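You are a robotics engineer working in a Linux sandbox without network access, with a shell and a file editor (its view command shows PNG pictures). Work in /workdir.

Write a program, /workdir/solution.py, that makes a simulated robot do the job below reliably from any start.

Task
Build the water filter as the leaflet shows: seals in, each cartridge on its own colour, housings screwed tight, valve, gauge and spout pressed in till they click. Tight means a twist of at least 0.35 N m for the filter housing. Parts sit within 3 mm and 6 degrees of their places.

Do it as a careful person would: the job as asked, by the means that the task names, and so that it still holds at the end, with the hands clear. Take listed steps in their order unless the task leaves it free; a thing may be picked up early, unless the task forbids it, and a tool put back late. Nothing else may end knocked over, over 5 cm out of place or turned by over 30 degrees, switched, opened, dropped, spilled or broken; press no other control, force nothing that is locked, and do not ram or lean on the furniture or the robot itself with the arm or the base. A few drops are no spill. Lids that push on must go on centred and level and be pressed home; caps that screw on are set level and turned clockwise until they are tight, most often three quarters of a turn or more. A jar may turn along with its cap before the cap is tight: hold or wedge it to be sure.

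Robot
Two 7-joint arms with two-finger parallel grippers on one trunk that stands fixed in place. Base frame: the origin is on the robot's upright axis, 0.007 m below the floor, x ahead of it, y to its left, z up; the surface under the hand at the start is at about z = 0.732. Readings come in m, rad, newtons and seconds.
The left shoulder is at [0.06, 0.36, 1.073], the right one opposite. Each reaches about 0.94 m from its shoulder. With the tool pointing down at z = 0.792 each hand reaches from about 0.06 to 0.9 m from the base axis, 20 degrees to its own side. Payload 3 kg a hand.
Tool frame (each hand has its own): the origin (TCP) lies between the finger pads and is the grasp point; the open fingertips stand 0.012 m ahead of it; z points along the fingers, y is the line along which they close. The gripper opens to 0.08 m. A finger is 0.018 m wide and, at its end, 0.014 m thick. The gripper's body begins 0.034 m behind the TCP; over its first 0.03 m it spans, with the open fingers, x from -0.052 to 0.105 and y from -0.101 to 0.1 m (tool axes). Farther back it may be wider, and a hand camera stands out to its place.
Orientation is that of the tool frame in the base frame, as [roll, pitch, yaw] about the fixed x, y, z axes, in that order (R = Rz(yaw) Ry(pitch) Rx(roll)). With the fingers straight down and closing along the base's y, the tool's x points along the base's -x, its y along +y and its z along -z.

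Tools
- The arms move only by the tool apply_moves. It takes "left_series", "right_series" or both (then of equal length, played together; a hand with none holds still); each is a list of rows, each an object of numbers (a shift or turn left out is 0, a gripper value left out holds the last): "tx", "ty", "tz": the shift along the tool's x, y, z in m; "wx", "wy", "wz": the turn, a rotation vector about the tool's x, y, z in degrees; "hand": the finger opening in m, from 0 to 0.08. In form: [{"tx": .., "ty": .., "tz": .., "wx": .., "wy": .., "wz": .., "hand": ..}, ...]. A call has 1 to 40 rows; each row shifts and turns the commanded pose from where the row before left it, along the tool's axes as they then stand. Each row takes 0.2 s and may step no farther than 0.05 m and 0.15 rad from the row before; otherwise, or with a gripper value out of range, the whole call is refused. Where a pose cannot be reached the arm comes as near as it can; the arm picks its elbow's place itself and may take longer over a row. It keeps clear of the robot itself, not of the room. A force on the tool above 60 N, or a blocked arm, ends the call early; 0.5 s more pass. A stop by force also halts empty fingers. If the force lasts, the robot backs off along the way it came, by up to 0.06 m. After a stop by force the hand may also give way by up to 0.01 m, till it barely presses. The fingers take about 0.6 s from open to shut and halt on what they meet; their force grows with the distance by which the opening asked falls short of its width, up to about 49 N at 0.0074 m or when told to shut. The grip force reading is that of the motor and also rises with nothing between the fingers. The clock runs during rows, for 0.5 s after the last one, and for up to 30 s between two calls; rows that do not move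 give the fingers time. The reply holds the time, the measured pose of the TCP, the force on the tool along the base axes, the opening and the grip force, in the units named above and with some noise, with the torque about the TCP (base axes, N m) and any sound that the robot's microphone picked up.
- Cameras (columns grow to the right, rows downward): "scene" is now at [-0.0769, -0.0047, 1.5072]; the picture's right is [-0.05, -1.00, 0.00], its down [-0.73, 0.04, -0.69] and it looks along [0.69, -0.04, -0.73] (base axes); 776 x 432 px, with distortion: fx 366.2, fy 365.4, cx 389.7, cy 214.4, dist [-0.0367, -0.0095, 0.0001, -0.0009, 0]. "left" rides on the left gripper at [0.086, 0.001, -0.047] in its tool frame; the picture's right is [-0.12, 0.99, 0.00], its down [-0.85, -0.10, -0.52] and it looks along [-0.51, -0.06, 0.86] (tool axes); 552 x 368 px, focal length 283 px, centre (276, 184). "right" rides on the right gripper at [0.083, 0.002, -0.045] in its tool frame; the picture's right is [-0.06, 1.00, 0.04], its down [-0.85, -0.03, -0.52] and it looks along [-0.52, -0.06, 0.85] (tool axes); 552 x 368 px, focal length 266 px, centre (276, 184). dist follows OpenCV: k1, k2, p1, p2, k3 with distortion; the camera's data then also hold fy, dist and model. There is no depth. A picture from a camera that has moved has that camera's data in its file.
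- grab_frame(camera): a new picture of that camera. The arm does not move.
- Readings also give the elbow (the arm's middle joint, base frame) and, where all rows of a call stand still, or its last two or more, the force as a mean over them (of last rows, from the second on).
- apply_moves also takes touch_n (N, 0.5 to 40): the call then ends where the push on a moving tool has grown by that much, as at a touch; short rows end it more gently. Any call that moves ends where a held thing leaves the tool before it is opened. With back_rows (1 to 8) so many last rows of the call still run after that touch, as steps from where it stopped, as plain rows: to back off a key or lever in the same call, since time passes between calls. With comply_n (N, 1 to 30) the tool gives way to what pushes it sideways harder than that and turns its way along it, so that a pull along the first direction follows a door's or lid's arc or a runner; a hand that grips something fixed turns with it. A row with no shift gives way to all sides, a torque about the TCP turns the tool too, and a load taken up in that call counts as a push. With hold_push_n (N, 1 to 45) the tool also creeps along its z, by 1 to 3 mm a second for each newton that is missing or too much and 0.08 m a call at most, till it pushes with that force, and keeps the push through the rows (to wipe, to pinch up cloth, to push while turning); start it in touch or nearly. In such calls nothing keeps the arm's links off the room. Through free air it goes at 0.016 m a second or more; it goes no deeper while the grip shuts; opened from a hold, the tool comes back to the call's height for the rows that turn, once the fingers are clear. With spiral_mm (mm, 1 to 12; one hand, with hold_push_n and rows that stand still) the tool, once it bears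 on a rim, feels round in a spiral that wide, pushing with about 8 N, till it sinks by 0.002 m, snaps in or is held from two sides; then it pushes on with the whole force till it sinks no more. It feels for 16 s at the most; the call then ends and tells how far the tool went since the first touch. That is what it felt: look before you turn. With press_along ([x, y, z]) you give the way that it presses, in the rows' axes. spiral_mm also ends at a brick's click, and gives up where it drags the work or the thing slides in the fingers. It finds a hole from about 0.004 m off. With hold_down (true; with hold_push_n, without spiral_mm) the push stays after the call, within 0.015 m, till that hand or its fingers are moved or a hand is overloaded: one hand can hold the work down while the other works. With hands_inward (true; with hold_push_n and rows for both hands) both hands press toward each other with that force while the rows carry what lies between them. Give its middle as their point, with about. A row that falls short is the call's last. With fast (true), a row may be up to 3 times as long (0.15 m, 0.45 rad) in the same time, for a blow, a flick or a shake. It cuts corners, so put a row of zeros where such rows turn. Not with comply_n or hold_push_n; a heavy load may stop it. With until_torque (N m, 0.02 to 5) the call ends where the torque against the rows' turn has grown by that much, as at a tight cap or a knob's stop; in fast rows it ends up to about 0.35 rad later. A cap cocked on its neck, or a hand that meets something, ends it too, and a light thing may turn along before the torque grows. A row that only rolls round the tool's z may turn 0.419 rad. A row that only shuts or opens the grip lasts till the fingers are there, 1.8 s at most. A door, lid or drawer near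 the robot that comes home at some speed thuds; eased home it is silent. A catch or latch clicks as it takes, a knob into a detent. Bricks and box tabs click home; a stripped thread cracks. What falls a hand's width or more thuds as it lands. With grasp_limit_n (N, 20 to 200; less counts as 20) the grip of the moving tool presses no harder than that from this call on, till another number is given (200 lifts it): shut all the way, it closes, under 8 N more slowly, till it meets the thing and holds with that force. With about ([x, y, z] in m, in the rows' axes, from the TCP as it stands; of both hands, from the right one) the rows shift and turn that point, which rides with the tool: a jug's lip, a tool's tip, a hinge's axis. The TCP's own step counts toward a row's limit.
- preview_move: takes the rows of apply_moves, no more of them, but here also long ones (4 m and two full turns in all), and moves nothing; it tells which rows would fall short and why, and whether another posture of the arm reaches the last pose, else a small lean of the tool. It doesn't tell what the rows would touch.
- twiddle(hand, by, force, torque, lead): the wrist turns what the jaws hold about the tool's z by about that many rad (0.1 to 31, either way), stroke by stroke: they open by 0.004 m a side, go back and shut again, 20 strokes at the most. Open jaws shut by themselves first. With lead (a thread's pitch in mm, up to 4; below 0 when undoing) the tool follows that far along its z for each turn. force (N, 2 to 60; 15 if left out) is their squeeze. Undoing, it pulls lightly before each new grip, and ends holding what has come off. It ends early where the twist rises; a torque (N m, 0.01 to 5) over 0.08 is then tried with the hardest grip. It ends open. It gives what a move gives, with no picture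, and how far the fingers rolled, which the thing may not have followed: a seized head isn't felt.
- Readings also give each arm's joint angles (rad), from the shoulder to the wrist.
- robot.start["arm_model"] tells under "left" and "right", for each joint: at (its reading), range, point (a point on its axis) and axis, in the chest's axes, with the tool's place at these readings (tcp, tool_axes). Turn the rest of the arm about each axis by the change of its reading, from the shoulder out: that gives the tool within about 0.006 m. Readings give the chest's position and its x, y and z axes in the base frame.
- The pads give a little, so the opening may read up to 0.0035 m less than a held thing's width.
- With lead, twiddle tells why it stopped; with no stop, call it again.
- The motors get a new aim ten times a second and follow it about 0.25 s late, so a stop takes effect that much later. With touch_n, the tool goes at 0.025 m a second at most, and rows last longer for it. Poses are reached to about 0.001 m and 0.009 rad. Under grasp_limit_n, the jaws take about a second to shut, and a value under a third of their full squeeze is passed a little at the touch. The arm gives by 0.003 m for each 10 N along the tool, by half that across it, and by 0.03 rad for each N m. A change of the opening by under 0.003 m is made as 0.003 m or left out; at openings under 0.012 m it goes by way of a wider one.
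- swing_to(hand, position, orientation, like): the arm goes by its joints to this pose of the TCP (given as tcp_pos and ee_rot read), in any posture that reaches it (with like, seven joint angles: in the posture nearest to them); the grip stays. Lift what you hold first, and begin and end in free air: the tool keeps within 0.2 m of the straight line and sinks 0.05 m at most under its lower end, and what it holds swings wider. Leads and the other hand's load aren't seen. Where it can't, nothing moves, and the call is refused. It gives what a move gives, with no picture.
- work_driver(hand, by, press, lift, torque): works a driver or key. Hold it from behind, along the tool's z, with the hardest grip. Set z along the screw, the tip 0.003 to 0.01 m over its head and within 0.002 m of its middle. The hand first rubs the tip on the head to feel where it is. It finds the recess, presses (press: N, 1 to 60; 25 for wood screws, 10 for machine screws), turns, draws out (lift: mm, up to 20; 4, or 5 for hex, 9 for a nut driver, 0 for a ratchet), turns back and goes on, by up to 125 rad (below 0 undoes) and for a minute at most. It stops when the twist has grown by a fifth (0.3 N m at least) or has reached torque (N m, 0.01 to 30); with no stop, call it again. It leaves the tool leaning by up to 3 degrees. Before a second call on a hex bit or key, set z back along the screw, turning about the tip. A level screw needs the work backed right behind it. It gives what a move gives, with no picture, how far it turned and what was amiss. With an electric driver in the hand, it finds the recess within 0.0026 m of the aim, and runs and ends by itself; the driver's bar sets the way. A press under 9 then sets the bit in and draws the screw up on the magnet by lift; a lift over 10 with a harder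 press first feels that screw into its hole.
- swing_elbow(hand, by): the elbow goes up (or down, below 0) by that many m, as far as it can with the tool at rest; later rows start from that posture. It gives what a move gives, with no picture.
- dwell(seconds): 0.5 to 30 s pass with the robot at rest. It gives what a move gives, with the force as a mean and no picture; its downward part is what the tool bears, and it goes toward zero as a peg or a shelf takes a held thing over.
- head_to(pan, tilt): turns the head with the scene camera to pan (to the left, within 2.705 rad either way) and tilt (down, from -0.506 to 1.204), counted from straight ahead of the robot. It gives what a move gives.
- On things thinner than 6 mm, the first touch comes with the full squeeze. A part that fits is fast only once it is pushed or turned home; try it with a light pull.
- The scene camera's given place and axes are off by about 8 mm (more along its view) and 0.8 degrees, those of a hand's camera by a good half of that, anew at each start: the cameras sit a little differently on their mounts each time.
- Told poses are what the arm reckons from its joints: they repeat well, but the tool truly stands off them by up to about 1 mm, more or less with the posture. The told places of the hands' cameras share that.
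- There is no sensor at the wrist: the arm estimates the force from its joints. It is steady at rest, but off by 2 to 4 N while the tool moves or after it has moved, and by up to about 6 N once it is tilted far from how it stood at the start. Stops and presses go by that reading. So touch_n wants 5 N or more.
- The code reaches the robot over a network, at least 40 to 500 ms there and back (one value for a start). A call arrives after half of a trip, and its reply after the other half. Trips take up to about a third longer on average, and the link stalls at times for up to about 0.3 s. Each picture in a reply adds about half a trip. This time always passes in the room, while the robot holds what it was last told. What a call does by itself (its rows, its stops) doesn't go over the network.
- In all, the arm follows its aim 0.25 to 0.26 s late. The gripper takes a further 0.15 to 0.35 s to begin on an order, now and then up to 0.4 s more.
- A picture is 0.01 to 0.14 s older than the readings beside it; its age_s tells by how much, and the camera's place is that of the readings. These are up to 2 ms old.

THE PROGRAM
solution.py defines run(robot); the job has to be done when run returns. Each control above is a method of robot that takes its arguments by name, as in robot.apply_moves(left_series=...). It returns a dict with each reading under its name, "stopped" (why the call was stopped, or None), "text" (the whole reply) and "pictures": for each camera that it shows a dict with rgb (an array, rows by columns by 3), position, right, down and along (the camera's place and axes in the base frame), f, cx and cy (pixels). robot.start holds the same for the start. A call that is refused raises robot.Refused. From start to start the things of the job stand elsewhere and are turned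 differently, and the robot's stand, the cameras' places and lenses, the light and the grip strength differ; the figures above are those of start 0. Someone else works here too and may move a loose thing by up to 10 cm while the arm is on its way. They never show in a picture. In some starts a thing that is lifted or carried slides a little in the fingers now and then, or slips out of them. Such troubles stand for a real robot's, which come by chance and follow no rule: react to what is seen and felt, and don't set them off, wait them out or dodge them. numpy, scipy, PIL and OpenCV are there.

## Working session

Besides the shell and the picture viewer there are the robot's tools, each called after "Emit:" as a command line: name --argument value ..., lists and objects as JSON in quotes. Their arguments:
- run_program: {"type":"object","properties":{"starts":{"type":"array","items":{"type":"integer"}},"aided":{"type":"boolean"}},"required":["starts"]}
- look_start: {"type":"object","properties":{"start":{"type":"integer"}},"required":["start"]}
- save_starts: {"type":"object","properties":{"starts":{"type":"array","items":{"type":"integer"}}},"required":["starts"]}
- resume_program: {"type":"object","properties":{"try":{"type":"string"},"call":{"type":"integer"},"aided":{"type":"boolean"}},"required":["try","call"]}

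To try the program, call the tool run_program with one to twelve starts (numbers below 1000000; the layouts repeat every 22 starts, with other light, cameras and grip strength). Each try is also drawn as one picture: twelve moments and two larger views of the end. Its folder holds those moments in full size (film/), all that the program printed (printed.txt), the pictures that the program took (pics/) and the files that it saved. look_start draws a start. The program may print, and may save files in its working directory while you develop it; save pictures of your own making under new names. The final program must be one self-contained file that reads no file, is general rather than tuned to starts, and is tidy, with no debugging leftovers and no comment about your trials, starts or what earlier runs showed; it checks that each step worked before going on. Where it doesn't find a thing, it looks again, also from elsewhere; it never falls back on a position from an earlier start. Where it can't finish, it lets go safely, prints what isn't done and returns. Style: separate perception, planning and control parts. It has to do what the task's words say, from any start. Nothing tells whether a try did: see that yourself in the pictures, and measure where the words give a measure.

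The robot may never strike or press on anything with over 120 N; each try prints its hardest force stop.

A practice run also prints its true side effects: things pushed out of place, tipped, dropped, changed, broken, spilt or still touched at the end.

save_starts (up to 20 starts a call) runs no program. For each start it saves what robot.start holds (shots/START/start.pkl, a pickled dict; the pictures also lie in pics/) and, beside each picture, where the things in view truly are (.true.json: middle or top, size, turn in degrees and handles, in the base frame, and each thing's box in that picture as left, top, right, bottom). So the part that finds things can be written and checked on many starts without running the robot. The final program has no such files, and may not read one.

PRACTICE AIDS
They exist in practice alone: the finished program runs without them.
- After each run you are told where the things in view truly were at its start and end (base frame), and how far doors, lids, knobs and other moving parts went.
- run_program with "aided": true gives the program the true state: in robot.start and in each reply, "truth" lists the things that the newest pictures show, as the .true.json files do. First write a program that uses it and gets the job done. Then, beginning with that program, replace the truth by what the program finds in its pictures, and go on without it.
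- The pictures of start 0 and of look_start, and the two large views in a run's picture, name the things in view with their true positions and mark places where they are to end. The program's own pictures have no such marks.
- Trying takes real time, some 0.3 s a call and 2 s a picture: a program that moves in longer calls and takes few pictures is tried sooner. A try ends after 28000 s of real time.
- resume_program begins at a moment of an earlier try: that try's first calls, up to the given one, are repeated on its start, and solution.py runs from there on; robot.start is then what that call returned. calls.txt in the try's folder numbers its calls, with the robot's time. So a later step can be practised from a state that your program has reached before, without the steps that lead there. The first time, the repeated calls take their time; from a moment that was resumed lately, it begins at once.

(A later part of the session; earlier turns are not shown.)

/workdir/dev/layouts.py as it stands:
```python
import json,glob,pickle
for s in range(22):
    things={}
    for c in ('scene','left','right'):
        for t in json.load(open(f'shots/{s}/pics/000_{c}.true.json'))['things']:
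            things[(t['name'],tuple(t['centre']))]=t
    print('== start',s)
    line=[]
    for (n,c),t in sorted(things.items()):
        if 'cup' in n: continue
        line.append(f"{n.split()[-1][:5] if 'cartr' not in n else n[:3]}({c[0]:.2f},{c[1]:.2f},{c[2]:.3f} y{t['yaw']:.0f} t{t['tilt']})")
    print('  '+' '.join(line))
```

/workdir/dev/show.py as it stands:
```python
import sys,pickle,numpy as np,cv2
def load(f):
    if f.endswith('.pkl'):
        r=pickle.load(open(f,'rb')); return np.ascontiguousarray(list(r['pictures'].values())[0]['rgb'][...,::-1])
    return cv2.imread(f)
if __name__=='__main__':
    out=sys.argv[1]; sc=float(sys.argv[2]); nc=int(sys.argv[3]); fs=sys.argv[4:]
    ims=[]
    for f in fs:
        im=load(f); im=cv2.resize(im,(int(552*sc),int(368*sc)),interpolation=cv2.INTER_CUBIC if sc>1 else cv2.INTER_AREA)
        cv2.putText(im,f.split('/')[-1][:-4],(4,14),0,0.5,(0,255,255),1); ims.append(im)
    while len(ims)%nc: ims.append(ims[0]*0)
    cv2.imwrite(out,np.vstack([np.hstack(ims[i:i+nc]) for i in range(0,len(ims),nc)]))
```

View /workdir/dev/m0.png

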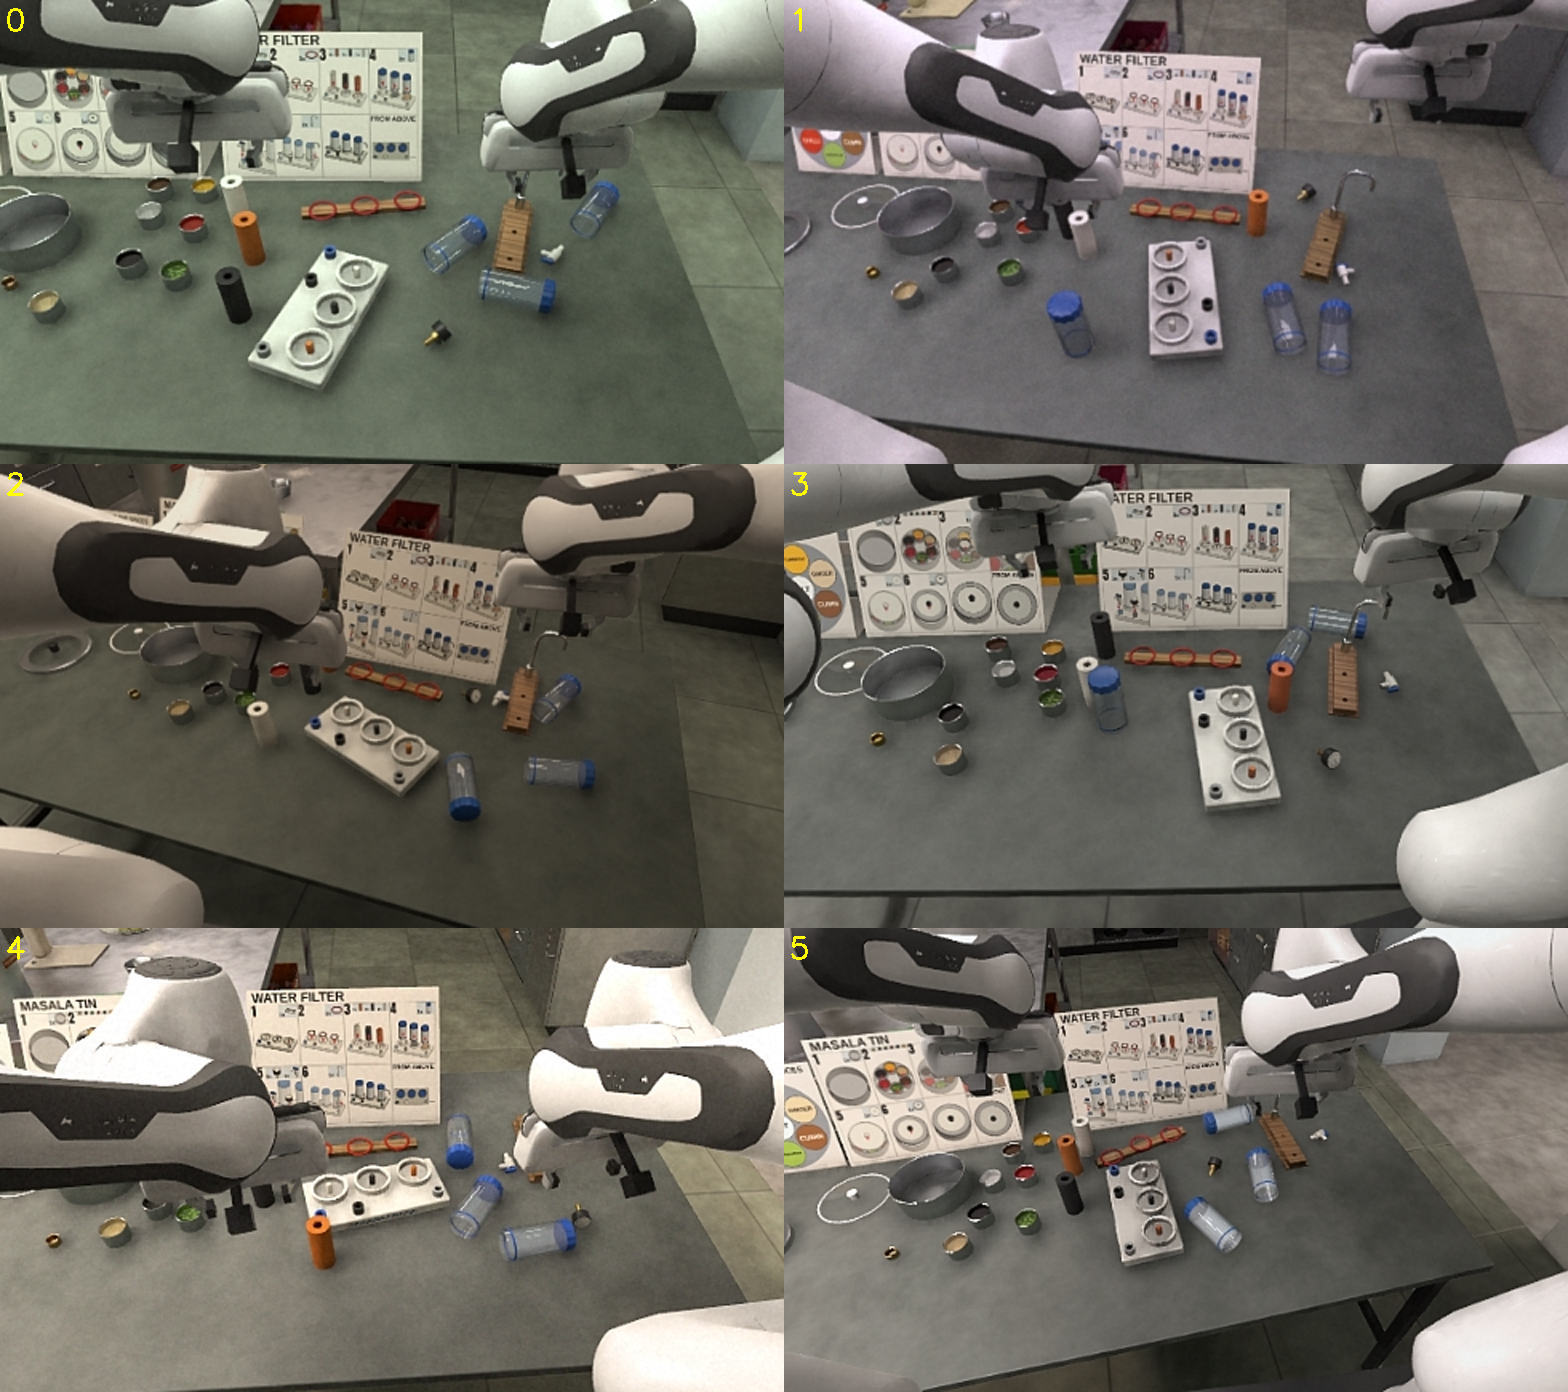

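View /workdir/start0/pics/000_scene.png

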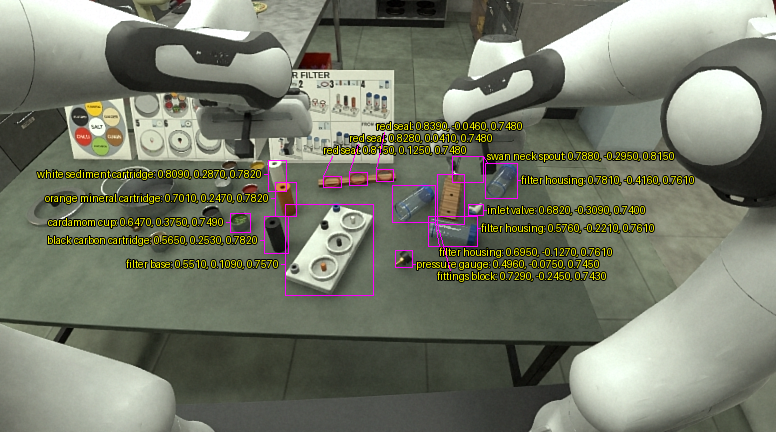

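```bash
cd /workdir && python dev/layouts.py; cat shots/0/pics/000_scene.true.json | head -c 6000
```

```text
== start 0
  bla(0.56,0.25,0.782 y-127 t0) base(0.55,0.11,0.757 y156 t0) housi(0.58,-0.22,0.761 y-19 t90) housi(0.69,-0.13,0.761 y43 t90) housi(0.78,-0.42,0.761 y54 t90) block(0.73,-0.24,0.743 y-107 t0) valve(0.68,-0.31,0.740 y-130 t90) ora(0.70,0.25,0.782 y111 t0) gauge(0.50,-0.07,0.745 y140 t66) seal(0.81,0.12,0.748 y16 t0) seal(0.83,0.04,0.748 y-172 t0) seal(0.84,-0.05,0.748 y169 t0) spout(0.79,-0.29,0.815 y-107 t3) whi(0.81,0.29,0.782 y-25 t0)
== start 1
  bla(0.72,0.34,0.767 y-125 t0) base(0.54,0.08,0.742 y6 t0) housi(0.43,0.26,0.781 y-160 t0) housi(0.44,-0.20,0.745 y81 t90) housi(0.48,-0.11,0.745 y98 t90) block(0.69,-0.21,0.728 y-109 t0) valve(0.60,-0.24,0.724 y98 t90) ora(0.73,-0.07,0.767 y159 t0) gauge(0.84,-0.18,0.729 y101 t66) seal(0.77,0.00,0.733 y179 t0) seal(0.78,0.10,0.733 y172 t0) seal(0.79,0.17,0.733 y-174 t0) spout(0.74,-0.26,0.799 y-109 t3) whi(0.67,0.29,0.767 y157 t0)
== start 2
  bla(0.72,0.39,0.784 y-147 t0) base(0.57,0.21,0.759 y-119 t0) housi(0.48,0.01,0.762 y-79 t90) housi(0.54,-0.18,0.762 y3 t90) housi(0.76,-0.18,0.762 y58 t90) block(0.76,-0.11,0.745 y-97 t0) valve(0.75,-0.06,0.744 y69 t90) ora(0.81,0.37,0.784 y-50 t0) gauge(0.75,0.02,0.747 y33 t66) seal(0.75,0.11,0.750 y-21 t0) seal(0.77,0.20,0.750 y-4 t0) seal(0.79,0.28,0.750 y154 t0) spout(0.82,-0.15,0.817 y-97 t3) whi(0.55,0.43,0.784 y-177 t0)
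== start 3
  bla(0.85,-0.01,0.782 y67 t0) base(0.53,-0.20,0.757 y174 t0) housi(0.64,-0.00,0.796 y147 t0) housi(0.72,-0.39,0.760 y-130 t90) housi(0.80,-0.53,0.760 y-29 t90) block(0.64,-0.48,0.743 y-113 t0) valve(0.61,-0.56,0.740 y-94 t90) ora(0.61,-0.32,0.782 y-133 t0) gauge(0.46,-0.36,0.745 y-2 t66) seal(0.76,-0.25,0.748 y-17 t0) seal(0.78,-0.17,0.748 y-17 t0) seal(0.81,-0.09,0.748 y-17 t0) spout(0.69,-0.53,0.815 y-113 t3) whi(0.71,0.03,0.782 y-141 t0)
== start 4
  bla(0.72,0.06,0.781 y33 t0) base(0.66,-0.16,0.756 y-89 t0) housi(0.46,-0.41,0.760 y-4 t90) housi(0.57,-0.34,0.760 y44 t90) housi(0.76,-0.37,0.760 y-107 t90) valve(0.69,-0.45,0.739 y-97 t90) ora(0.54,-0.04,0.781 y24 t0) gauge(0.51,-0.53,0.749 y-114 t92) seal(0.81,-0.24,0.747 y10 t0) seal(0.81,-0.16,0.747 y-1 t0) seal(0.83,-0.07,0.747 y-168 t0) spout(0.78,-0.57,0.814 y-103 t3) whi(0.82,0.04,0.781 y112 t0)
== start 5
  bla(0.59,0.22,0.781 y123 t0) base(0.56,0.06,0.756 y-170 t0) housi(0.49,-0.09,0.760 y124 t90) housi(0.63,-0.22,0.760 y88 t90) housi(0.84,-0.17,0.760 y-164 t90) valve(0.77,-0.41,0.739 y27 t90) ora(0.71,0.23,0.781 y-135 t0) gauge(0.68,-0.11,0.744 y132 t66) seal(0.74,0.14,0.747 y30 t0) seal(0.78,0.06,0.747 y-174 t0) seal(0.81,-0.01,0.747 y-158 t0) spout(0.84,-0.33,0.814 y-81 t3) whi(0.78,0.20,0.781 y-83 t0)
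== start 6
  bla(0.44,0.01,0.768 y-37 t0) base(0.63,-0.11,0.743 y-108 t0) housi(0.39,-0.31,0.746 y-90 t90) housi(0.46,-0.17,0.746 y5 t90) housi(0.58,-0.56,0.746 y-104 t90) block(0.68,-0.41,0.729 y-94 t0) valve(0.66,-0.32,0.726 y-95 t90) ora(0.55,0.14,0.768 y-153 t0) gauge(0.56,-0.32,0.731 y-73 t66) seal(0.72,-0.20,0.734 y145 t0) seal(0.75,-0.12,0.734 y-28 t0) seal(0.78,-0.04,0.734 y-35 t0) rest(0.74,-0.13,0.725 y-112 t0) spout(0.74,-0.44,0.801 y-94 t3) whi(0.70,0.06,0.768 y111 t0)
== start 7
  bla(0.81,-0.20,0.779 y144 t0) base(0.71,-0.17,0.754 y78 t0) housi(0.39,0.17,0.757 y-78 t90) housi(0.63,0.30,0.757 y99 t90) housi(0.85,-0.07,0.757 y9 t90) block(0.57,0.15,0.740 y108 t0) valve(0.74,0.10,0.737 y-90 t90) leafl(0.40,-0.14,0.862 y93 t0) ora(0.58,-0.35,0.779 y-11 t0) gauge(0.82,0.09,0.742 y-59 t66) seal(0.57,-0.10,0.745 y-11 t0) seal(0.57,-0.27,0.745 y-2 t0) seal(0.57,-0.19,0.745 y-172 t0) rest(0.57,-0.19,0.736 y91 t0) spout(0.50,0.15,0.812 y108 t3) whi(0.46,-0.43,0.779 y79 t0)
== start 8
  bla(0.93,-0.35,0.781 y39 t0) base(0.72,-0.17,0.756 y88 t0) housi(0.42,0.15,0.759 y-94 t90) housi(0.69,0.28,0.759 y-58 t90) housi(0.79,0.04,0.759 y97 t90) block(0.65,0.14,0.742 y102 t0) valve(0.64,0.07,0.739 y-72 t90) leafl(0.42,-0.18,0.864 y95 t0) ora(0.59,-0.33,0.781 y5 t0) gauge(0.50,0.24,0.744 y-105 t65) seal(0.56,-0.06,0.747 y177 t0) seal(0.58,-0.15,0.747 y-7 t0) seal(0.61,-0.24,0.747 y-155 t0) spout(0.58,0.15,0.814 y102 t3) whi(0.88,-0.10,0.781 y-63 t0)
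== start 9
  bla(0.78,-0.40,0.782 y16 t0) base(0.71,-0.17,0.757 y97 t0) housi(0.57,0.03,0.760 y124 t90) housi(0.68,0.32,0.760 y-131 t90) housi(0.81,0.12,0.760 y159 t90) block(0.56,0.14,0.743 y93 t0) valve(0.41,0.14,0.739 y19 t90) leafl(0.39,-0.16,0.864 y90 t0) ora(0.57,-0.34,0.782 y117 t0) gauge(0.67,0.06,0.744 y101 t66) seal(0.57,-0.24,0.748 y-23 t0) seal(0.58,-0.15,0.748 y-170 t0) seal(0.58,-0.07,0.748 y6 t0) rest(0.58,-0.15,0.739 y85 t0) spout(0.49,0.17,0.814 y93 t3) whi(0.86,-0.27,0.782 y172 t0)
== start 10
  bla(0.86,-0.15,0.767 y41 t0) base(0.59,0.01,0.742 y-14 t0) housi(0.70,0.15,0.781 y175 t0) housi(0.78,-0.13,0.746 y-9 t90) housi(0.95,-0.21,0.746 y-105 t90) valve(0.71,-0.23,0.725 y165 t90) ora(0.70,0.27,0.767 y149 t0) gauge(0.65,-0.16,0.734 y-25 t92) seal(0.77,0.21,0.733 y-155 t0) seal(0.77,0.12,0.733 y-152 t0) seal(0.79,0.04,0.733 y-11 t0) spout(0.83,-0.30,0.800 y-74 t3) whi(0.54,0.22,0.767 y165 t0)
== start 11
  bla(0.71,-0.12,0.767 y96 t0) base(0.53,0.08,0.742 y-12 t0) housi(0.51,-0.11,0.746 y108 t90) housi(0.53,0.29,0.781 y175 t0) housi(0.87,-0.17,0.746 y32 t90) block(0.64,-0.22,0.728 y-125 t0) valve(0.52,-0.05,0.725 y-162 t90) ora(0.72,0.33,0.767 y117 t0) gauge(0.77,-0.19,0.730 y-127 t66) seal(0.71,0.05,0.733 y-172 t0) seal(0.73,0.14,0.733 y-43 t0) seal(0.75,0.21,0.733 y3 t0) spout(0.68,-0.29,0.800 y-125 t3) whi(0.80,0.11,0.767 y-126 t0)
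== start 12
  bla(0.77,-0.27,0.784 y-88 t0) base(0.45,-0.04,0.759 y-93 t0) housi(0.49,-0.33,0.762 y-129 t90) housi(0.67,-0.23,0.762 y-170 t90) housi(0.72,0.19,0.798 y-176 t0) block(0.67,-0.41,0.745 y-90 t0) valve(0.66,-0.09,0.741 y-98 t90) ora(0.67,0.09,0.784 y166 t0) gauge(0.56,-0.27,0.746 y-140 t66) seal(0.72,-0.04,0.750 y144 t0) seal(0.76,0.03,0.750 y-13 t0) seal(0.80,0.11,0.750 y-12 t0) spout(0.73,-0.45,0.816 y-90 t3) whi(0.60,0.18,0.784 y-81 t0)
== start 13
  bla(0.94,-0.16,0.783 y-109 t0) base(0.79,-0.05,0.758 y121 t0) housi(0.58,0.08,0.797 y16 t0) housi(0.69,0.11,0.762 y120 t90) housi(0.90,0.18,0.762 y78 t90) block(0.64,0.22,0.744 y94 t0) valve(0.66,0.32,0.741 y-148 t90) leafl(0.54,-0.25,0.866 y106 t0) ora(0.74,-0.26,0.783 y31 t0) gauge(0.75,0.28,0.746 y151 t66) seal(0.62,-0.02,0.749 y-168 t0) seal(0.66,-0.10,0.749 y-119 t0) seal(0.70,-0.18,0.749 y32 t0) rest(0.66,-0.10,0.740 y117 t0) spout(0.57,0.25,0.816 y94 t3) whi(0.92,0.10,0.783 y178 t0)
== start 14
  bla(0.74,0.17,0.785 y155 t0) base(0.49,-0.03,0.760 y-55 t0) housi(0.52,0.20,0.799 y174 t0) housi(0.66,-0.45,0.763 y-151 t90) housi(0.69,-0.18,0.763 y-9 t90) block(0.72,-0.32,0.746 y-92 t0) valve(0.78,-0.20,0.743 y64 t90) ora(0.60,-0.24,0.785 y-178 t0) gauge(0.48,-0.26,0.748 y2 t66) seal(0.76,0.09,0.751 y-174 t0) seal(0.78,0.00,0.751 y18 t0) seal(0.80,-0.08,0.751 y-145 t0) spout(0.79,-0.35,0.818 y-92 t3) whi(0.65,0.20,0.785 y-59 t0)
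== start 15
  bla(0.56,0.19,0.779 y76 t0) base(0.54,0.06,0.754 y18 t0) housi(0.46,-0.28,0.757 y48 t90) housi(0.59,-0.10,0.757 y99 t90) housi(0.74,-0.20,0.757 y73 t90) block(0.70,-0.28,0.740 y-93 t0) valve(0.69,-0.36,0.737 y43 t90) ora(0.69,0.25,0.779 y-83 t0) gauge(0.57,-0.20,0.742 y-44 t66) seal(0.74,0.06,0.745 y-33 t0) seal(0.74,-0.10,0.745 y-167 t0) seal(0.74,-0.01,0.745 y-165 t0) spout(0.77,-0.32,0.812 y-93 t3) whi(0.59,0.28,0.779 y-166 t0)
== start 16
  bla(0.52,-0.34,0.768 y-94 t0) base(0.79,-0.29,0.743 y3 t0) housi(0.31,0.12,0.746 y171 t90) housi(0.69,-0.03,0.746 y40 t90) housi(0.84,0.03,0.746 y-136 t90) block(0.59,0.10,0.729 y108 t0) valve(0.74,0.21,0.725 y-115 t90) ora(0.67,-0.41,0.768 y-137 t0) gauge(0.69,-0.15,0.731 y-163 t65) seal(0.55,-0.18,0.734 y37 t0) seal(0.58,-0.27,0.734 y-129 t0) seal(0.61,-0.34,0.734 y6 t0) rest(0.58,-0.26,0.725 y110 t0) spout(0.52,0.11,0.800 y108 t3) whi(0.80,-0.42,0.768 y-172 t0)
== start 17
  bla(0.44,0.29,0.777 y-145 t0) base(0.68,0.19,0.752 y-84 t0) housi(0.49,0.11,0.755 y157 t90) housi(0.50,-0.06,0.755 y18 t90) housi(0.63,-0.04,0.755 y58 t90) valve(0.86,-0.23,0.735 y56 t90) ora(0.62,0.38,0.777 y32 t0) gauge(0.79,-0.00,0.740 y-56 t65) seal(0.79,0.30,0.743 y29 t0) seal(0.80,0.22,0.743 y166 t0) seal(0.80,0.14,0.743 y-9 t0) spout(0.91,-0.09,0.810 y-69 t3) whi(0.82,0.48,0.777 y7 t0)
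== start 18
  bla(0.75,0.28,0.766 y26 t0) base(0.48,0.16,0.741 y-17 t0) housi(0.44,-0.26,0.744 y-77 t90) housi(0.63,-0.05,0.744 y70 t90) housi(0.82,-0.10,0.780 y152 t0) block(0.68,-0.19,0.727 y-90 t0) valve(0.42,-0.03,0.724 y-168 t90) ora(0.67,0.33,0.766 y112 t0) gauge(0.74,-0.09,0.729 y-68 t66) seal(0.71,0.01,0.732 y-166 t0) seal(0.71,0.10,0.732 y-22 t0) seal(0.72,0.19,0.732 y-15 t0) spout(0.75,-0.22,0.799 y-90 t3) whi(0.59,0.33,0.766 y53 t0)
== start 19
  bla(0.88,0.04,0.769 y151 t0) base(0.76,-0.08,0.744 y118 t0) housi(0.53,0.35,0.747 y106 t90) housi(0.69,0.13,0.747 y107 t90) housi(0.93,0.12,0.747 y-92 t90) block(0.62,0.22,0.730 y95 t0) valve(0.86,0.22,0.727 y-118 t90) leafl(0.47,-0.15,0.852 y99 t0) ora(0.68,-0.30,0.769 y-179 t0) gauge(0.57,0.11,0.732 y18 t66) seal(0.58,-0.01,0.735 y-153 t0) seal(0.60,-0.10,0.735 y7 t0) seal(0.62,-0.17,0.735 y22 t0) rest(0.60,-0.10,0.726 y103 t0) spout(0.55,0.24,0.802 y95 t3) whi(0.76,-0.27,0.769 y164 t0)
== start 20
  bla(0.64,-0.29,0.774 y-179 t0) base(0.88,-0.16,0.749 y-77 t0) housi(0.38,0.09,0.752 y-117 t90) housi(0.63,-0.07,0.752 y39 t90) housi(0.75,0.07,0.752 y174 t90) block(0.57,0.07,0.735 y110 t0) valve(0.48,-0.04,0.732 y-55 t90) ora(0.70,-0.17,0.774 y78 t0) gauge(0.67,0.19,0.737 y-111 t66) seal(0.53,-0.15,0.740 y-167 t0) seal(0.54,-0.23,0.740 y15 t0) seal(0.55,-0.32,0.740 y177 t0) spout(0.50,0.08,0.807 y110 t3) whi(0.52,-0.41,0.774 y55 t0)
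== start 21
  bla(0.54,0.27,0.775 y-173 t0) base(0.43,0.06,0.750 y79 t0) housi(0.39,-0.20,0.753 y-55 t90) housi(0.59,0.03,0.753 y41 t90) housi(0.60,0.14,0.753 y-155 t90) block(0.72,-0.18,0.736 y-112 t0) valve(0.51,-0.33,0.732 y-68 t90) ora(0.76,0.23,0.775 y49 t0) gauge(0.55,-0.17,0.737 y-173 t66) seal(0.74,-0.06,0.741 y-167 t0) seal(0.75,0.11,0.741 y165 t0) seal(0.75,0.03,0.741 y17 t0) spout(0.77,-0.23,0.807 y-112 t3) whi(0.66,0.27,0.775 y3 t0)
{"time_s": 0.0, "things": [{"name": "filter base", "centre": [0.551, 0.109, 0.757], "size": [0.27, 0.128, 0.05], "yaw": 156.0, "tilt": 0, "foot_top_z": [0.732, 0.782], "box": [285, 204, 373, 295]}, {"name": "red seal", "centre": [0.815, 0.125, 0.748], "size": [0.057, 0.057, 0.004], "yaw": 16.0, "tilt": 0, "foot_top_z": [0.746, 0.75], "box": [323, 176, 341, 187]}, {"name": "white sediment cartridge", "centre": [0.809, 0.287, 0.782], "size": [0.04, 0.038, 0.1], "yaw": -25.0, "tilt": 0, "foot_top_z": [0.732, 0.832], "box": [268, 160, 286, 191]}, {"name": "red seal", "centre": [0.828, 0.041, 0.748], "size": [0.057, 0.057, 0.004], "yaw": -172.0, "tilt": 0, "foot_top_z": [0.746, 0.75], "box": [349, 172, 367, 185]}, {"name": "black carbon cartridge", "centre": [0.565, 0.253, 0.782], "size": [0.04, 0.038, 0.1], "yaw": -127.0, "tilt": 0, "foot_top_z": [0.732, 0.832], "box": [264, 216, 288, 253]}, {"name": "red seal", "centre": [0.839, -0.046, 0.748], "size": [0.057, 0.057, 0.004], "yaw": 169.0, "tilt": 0, "foot_top_z": [0.746, 0.75], "box": [376, 169, 393, 181]}, {"name": "orange mineral cartridge", "centre": [0.701, 0.247, 0.782], "size": [0.04, 0.038, 0.1], "yaw": 111.0, "tilt": 0, "foot_top_z": [0.732, 0.832], "box": [275, 182, 296, 216]}, {"name": "filter housing", "centre": [0.576, -0.221, 0.761], "size": [0.058, 0.057, 0.128], "yaw":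 -19.0, "tilt": 90, "foot_top_z": [0.732, 0.789], "box": [428, 216, 477, 246]}, {"name": "filter housing", "centre": [0.695, -0.127, 0.761], "size": [0.058, 0.057, 0.128], "yaw": 43.0, "tilt": 90, "foot_top_z": [0.732, 0.789], "box": [392, 185, 435, 222]}, {"name": "filter housing", "centre": [0.781, -0.416, 0.761], "size": [0.058, 0.057, 0.128], "yaw": 54.0, "tilt": 90, "foot_top_z": [0.732, 0.789], "box": [485, 163, 517, 198]}, {"name": "inlet valve", "centre": [0.682, -0.309, 0.74], "size": [0.033, 0.018, 0.053], "yaw": -130.0, "tilt": 90, "foot_top_z": [0.729, 0.751], "box": [468, 204, 483, 215]}, {"name": "pressure gauge", "centre": [0.496, -0.075, 0.745], "size": [0.034, 0.034, 0.044], "yaw": 140.0, "tilt": 66, "foot_top_z": [0.718, 0.772], "box": [395, 250, 412, 267]}, {"name": "swan neck spout", "centre": [0.788, -0.295, 0.815], "size": [0.073, 0.018, 0.156], "yaw": -107.0, "tilt": 3, "foot_top_z": [0.736, 0.894], "box": [452, 156, 483, 182]}, {"name": "fittings block", "centre": [0.729, -0.245, 0.743], "size": [0.06, 0.2, 0.022], "yaw": -107.0, "tilt": 0, "foot_top_z": [0.732, 0.754], "box": [437, 174, 464, 224]}, {"name": "cardamom cup", "centre": [0.647, 0.375, 0.749], "size": [0.05, 0.05, 0.034], "yaw": 15.0, "tilt": 0, "foot_top_z": [0.732, 0.766], "box": [230, 213, 250, 232]}]}
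```

View /workdir/dev/m1.png

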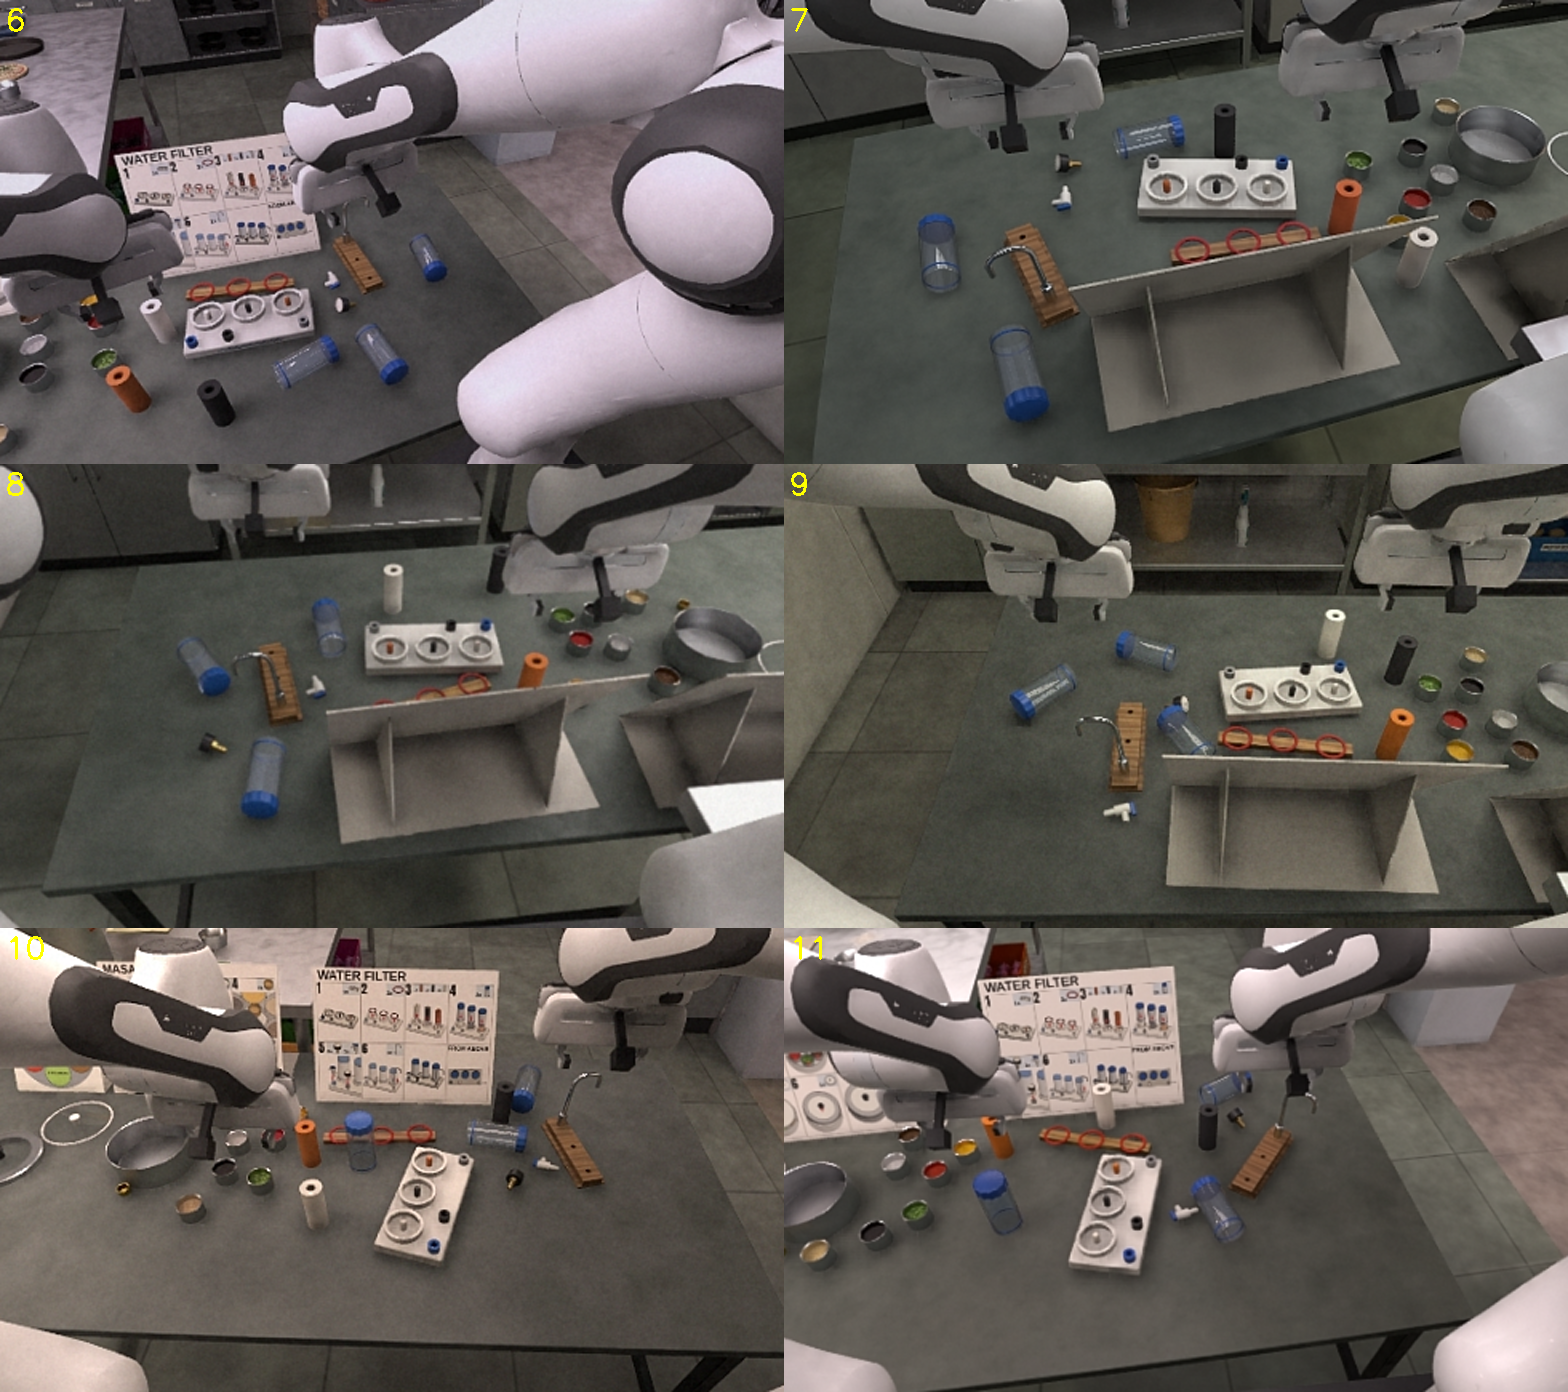

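```bash
cd /workdir && ls runs/004_start0 runs/005_start0 runs/010_start18; cat solution.py
```

```text
runs/004_start0:
base.pkl
calls.txt
film
film.png
gauge.pkl
hous.pkl
leaf.pkl
leaf0.pkl
leaf1.pkl
leaf2.pkl
leaf3.pkl
pics
printed.txt
solution.py
valve.pkl

runs/005_start0:
Lb0.pkl
Lb1.pkl
Lb2.pkl
Lb3.pkl
Lb4.pkl
Lb5.pkl
Lb6.pkl
Rb0.pkl
Rb1.pkl
Rb2.pkl
Rb3.pkl
Rb4.pkl
Rb5.pkl
Rb6.pkl
calls.txt
cart0.pkl
film
film.png
hand0.pkl
hand1.pkl
hand2.pkl
hand3.pkl
hand4.pkl
own0.pkl
own1.pkl
pics
printed.txt
seal0.pkl
solution.py
spout0.pkl
spout1.pkl

runs/010_start18:
calls.txt
d.pkl
film
film.png
pics
printed.txt
solution.py
import sys; sys.path.insert(0,'/workdir/dev')
from xlib import *
def run(robot):
    B,cams,cam,tr0=pickle.load(open('/workdir/dev/st18.pkl','rb'))
    x=Z(robot); h='left'; x.swing('right',[.45,-.35,1.05],down())
    def rep(l):
        r=x.last; t=x.truth('filter base')[0]
        print(l,r[h+'_tcp_pos'],'F',r[h+'_contact_force'],'T',r[h+'_ft_torque'],'w',r[h+'_width'],'base',t['centre'],t['yaw'],t['tilt'],'q',r[h+'_joint angles'],(r['stopped'] or '')[:70])
    x.tell=lambda h:None
    S=apply(B,[0,.022,0]); R=down(-17); x.swing(h,S+[0,0,.2],R); x.snap(h,'a'); x.go(h,S+[0,0,.06]); x.go(h,S+[0,0,.044]); rep('down'); x.mv(h,[{'hand':0.0}]); rep('shut')
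    p=x.cmd[h][0]
    for d in (.005,.01,.02,.05): x.go(h,p+[0,-d,0],step=.005); rep('drag')
    p=x.cmd[h][0]
    for a in (10,30,50): x.go(h,p,down(-17-a)); rep('turn')
    for d in (.002,.004,.008,.016,.04): x.go(h,p+[0,0,d],step=.005); rep('lift')
    x.go(h,p+[0,0,.04],down(-17)); rep('airturn')
    x.go(h,p,step=.005); rep('set'); x.mv(h,[{'hand':0.08}]); rep('open'); x.go(h,p+[0,0,.15]); x.snap(h,'b'); 
    t=x.truth('filter base')[0]; B=flat_pose(t['centre'][0],t['centre'][1],.7164,t['yaw']*DEG); R=down(t['yaw'])
    S=apply(B,[0,.022-.0327,0]); x.go(h,S+[0,0,.1],R,hand=0.018); x.go(h,S+[0,0,.043]); rep('wall down'); x.mv(h,[{'hand':0.0}]); rep('shut'); p=x.cmd[h][0]
    for d in (.005,.02,.05): x.go(h,p+[0,-d,0],step=.005); rep('drag')
    p=x.cmd[h][0]
    for a in (10,30,50): x.go(h,p,down(-17-a)); rep('turn')
    for d in (.004,.016,.04): x.go(h,p+[0,0,d],step=.005); rep('lift')
    x.go(h,p,step=.005); rep('set'); x.mv(h,[{'hand':0.018}]); x.go(h,p+[0,0,.15]); x.snap(h,'c'); rep('end')
```

```bash
cd /workdir && python dev/show.py dev/a.png 1.5 2 runs/004_start0/leaf{0,1,2,3}.pkl && python dev/show.py dev/b.png 1.0 3 runs/005_start0/{hand0,hand1,hand2,hand3,hand4,own0,own1,spout0,seal0}.pkl runs/004_start0/{gauge,valve,hous}.pkl
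```

```text
(no output)
```

View /workdir/dev/a.png

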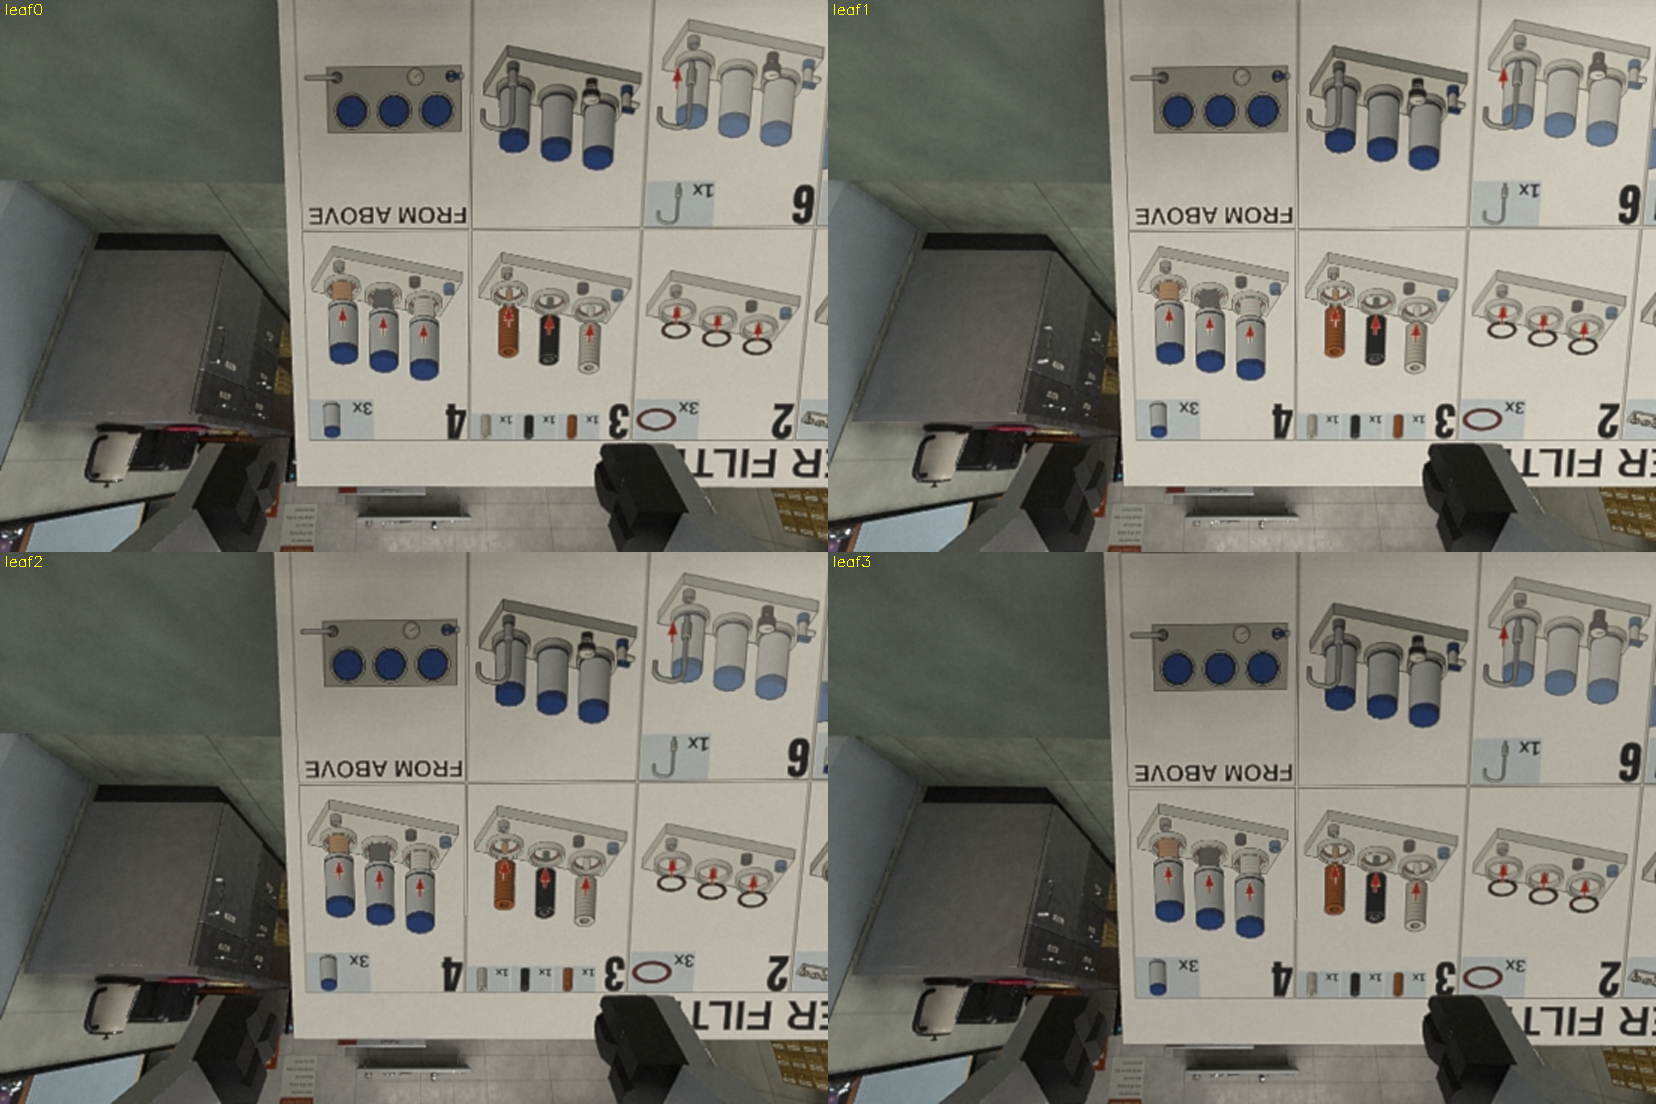

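View /workdir/dev/b.png

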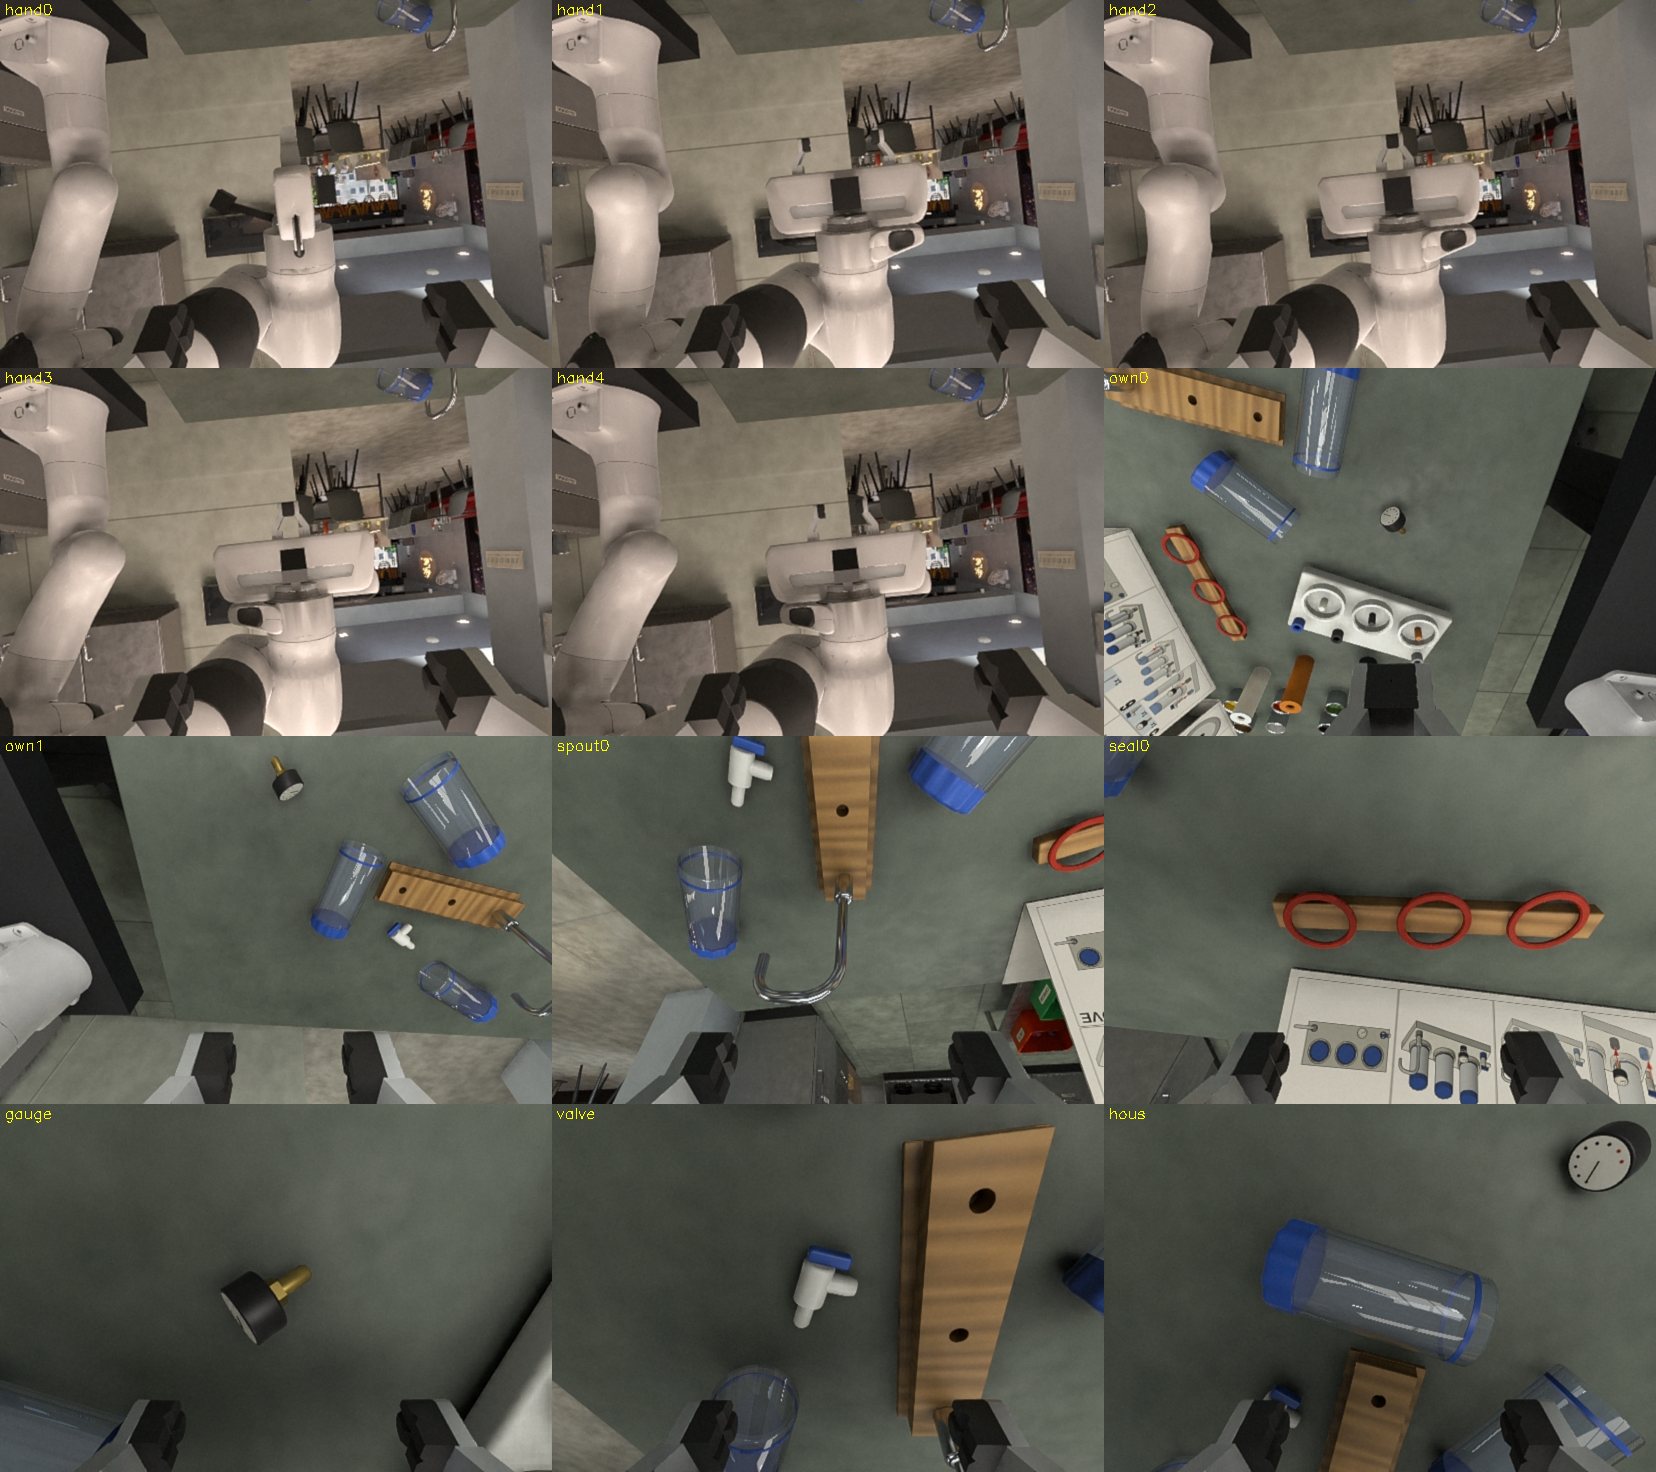

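Emit:
save_starts --starts '[22,29,44,51]'

```text
shots/22: start.pkl, pics/000_scene.true.json, pics/000_right.true.json, pics/000_left.true.json
shots/29: start.pkl, pics/000_scene.true.json, pics/000_right.true.json, pics/000_left.true.json
shots/44: start.pkl, pics/000_scene.true.json, pics/000_right.true.json, pics/000_left.true.json
shots/51: start.pkl, pics/000_scene.true.json, pics/000_right.true.json, pics/000_left.true.json
```

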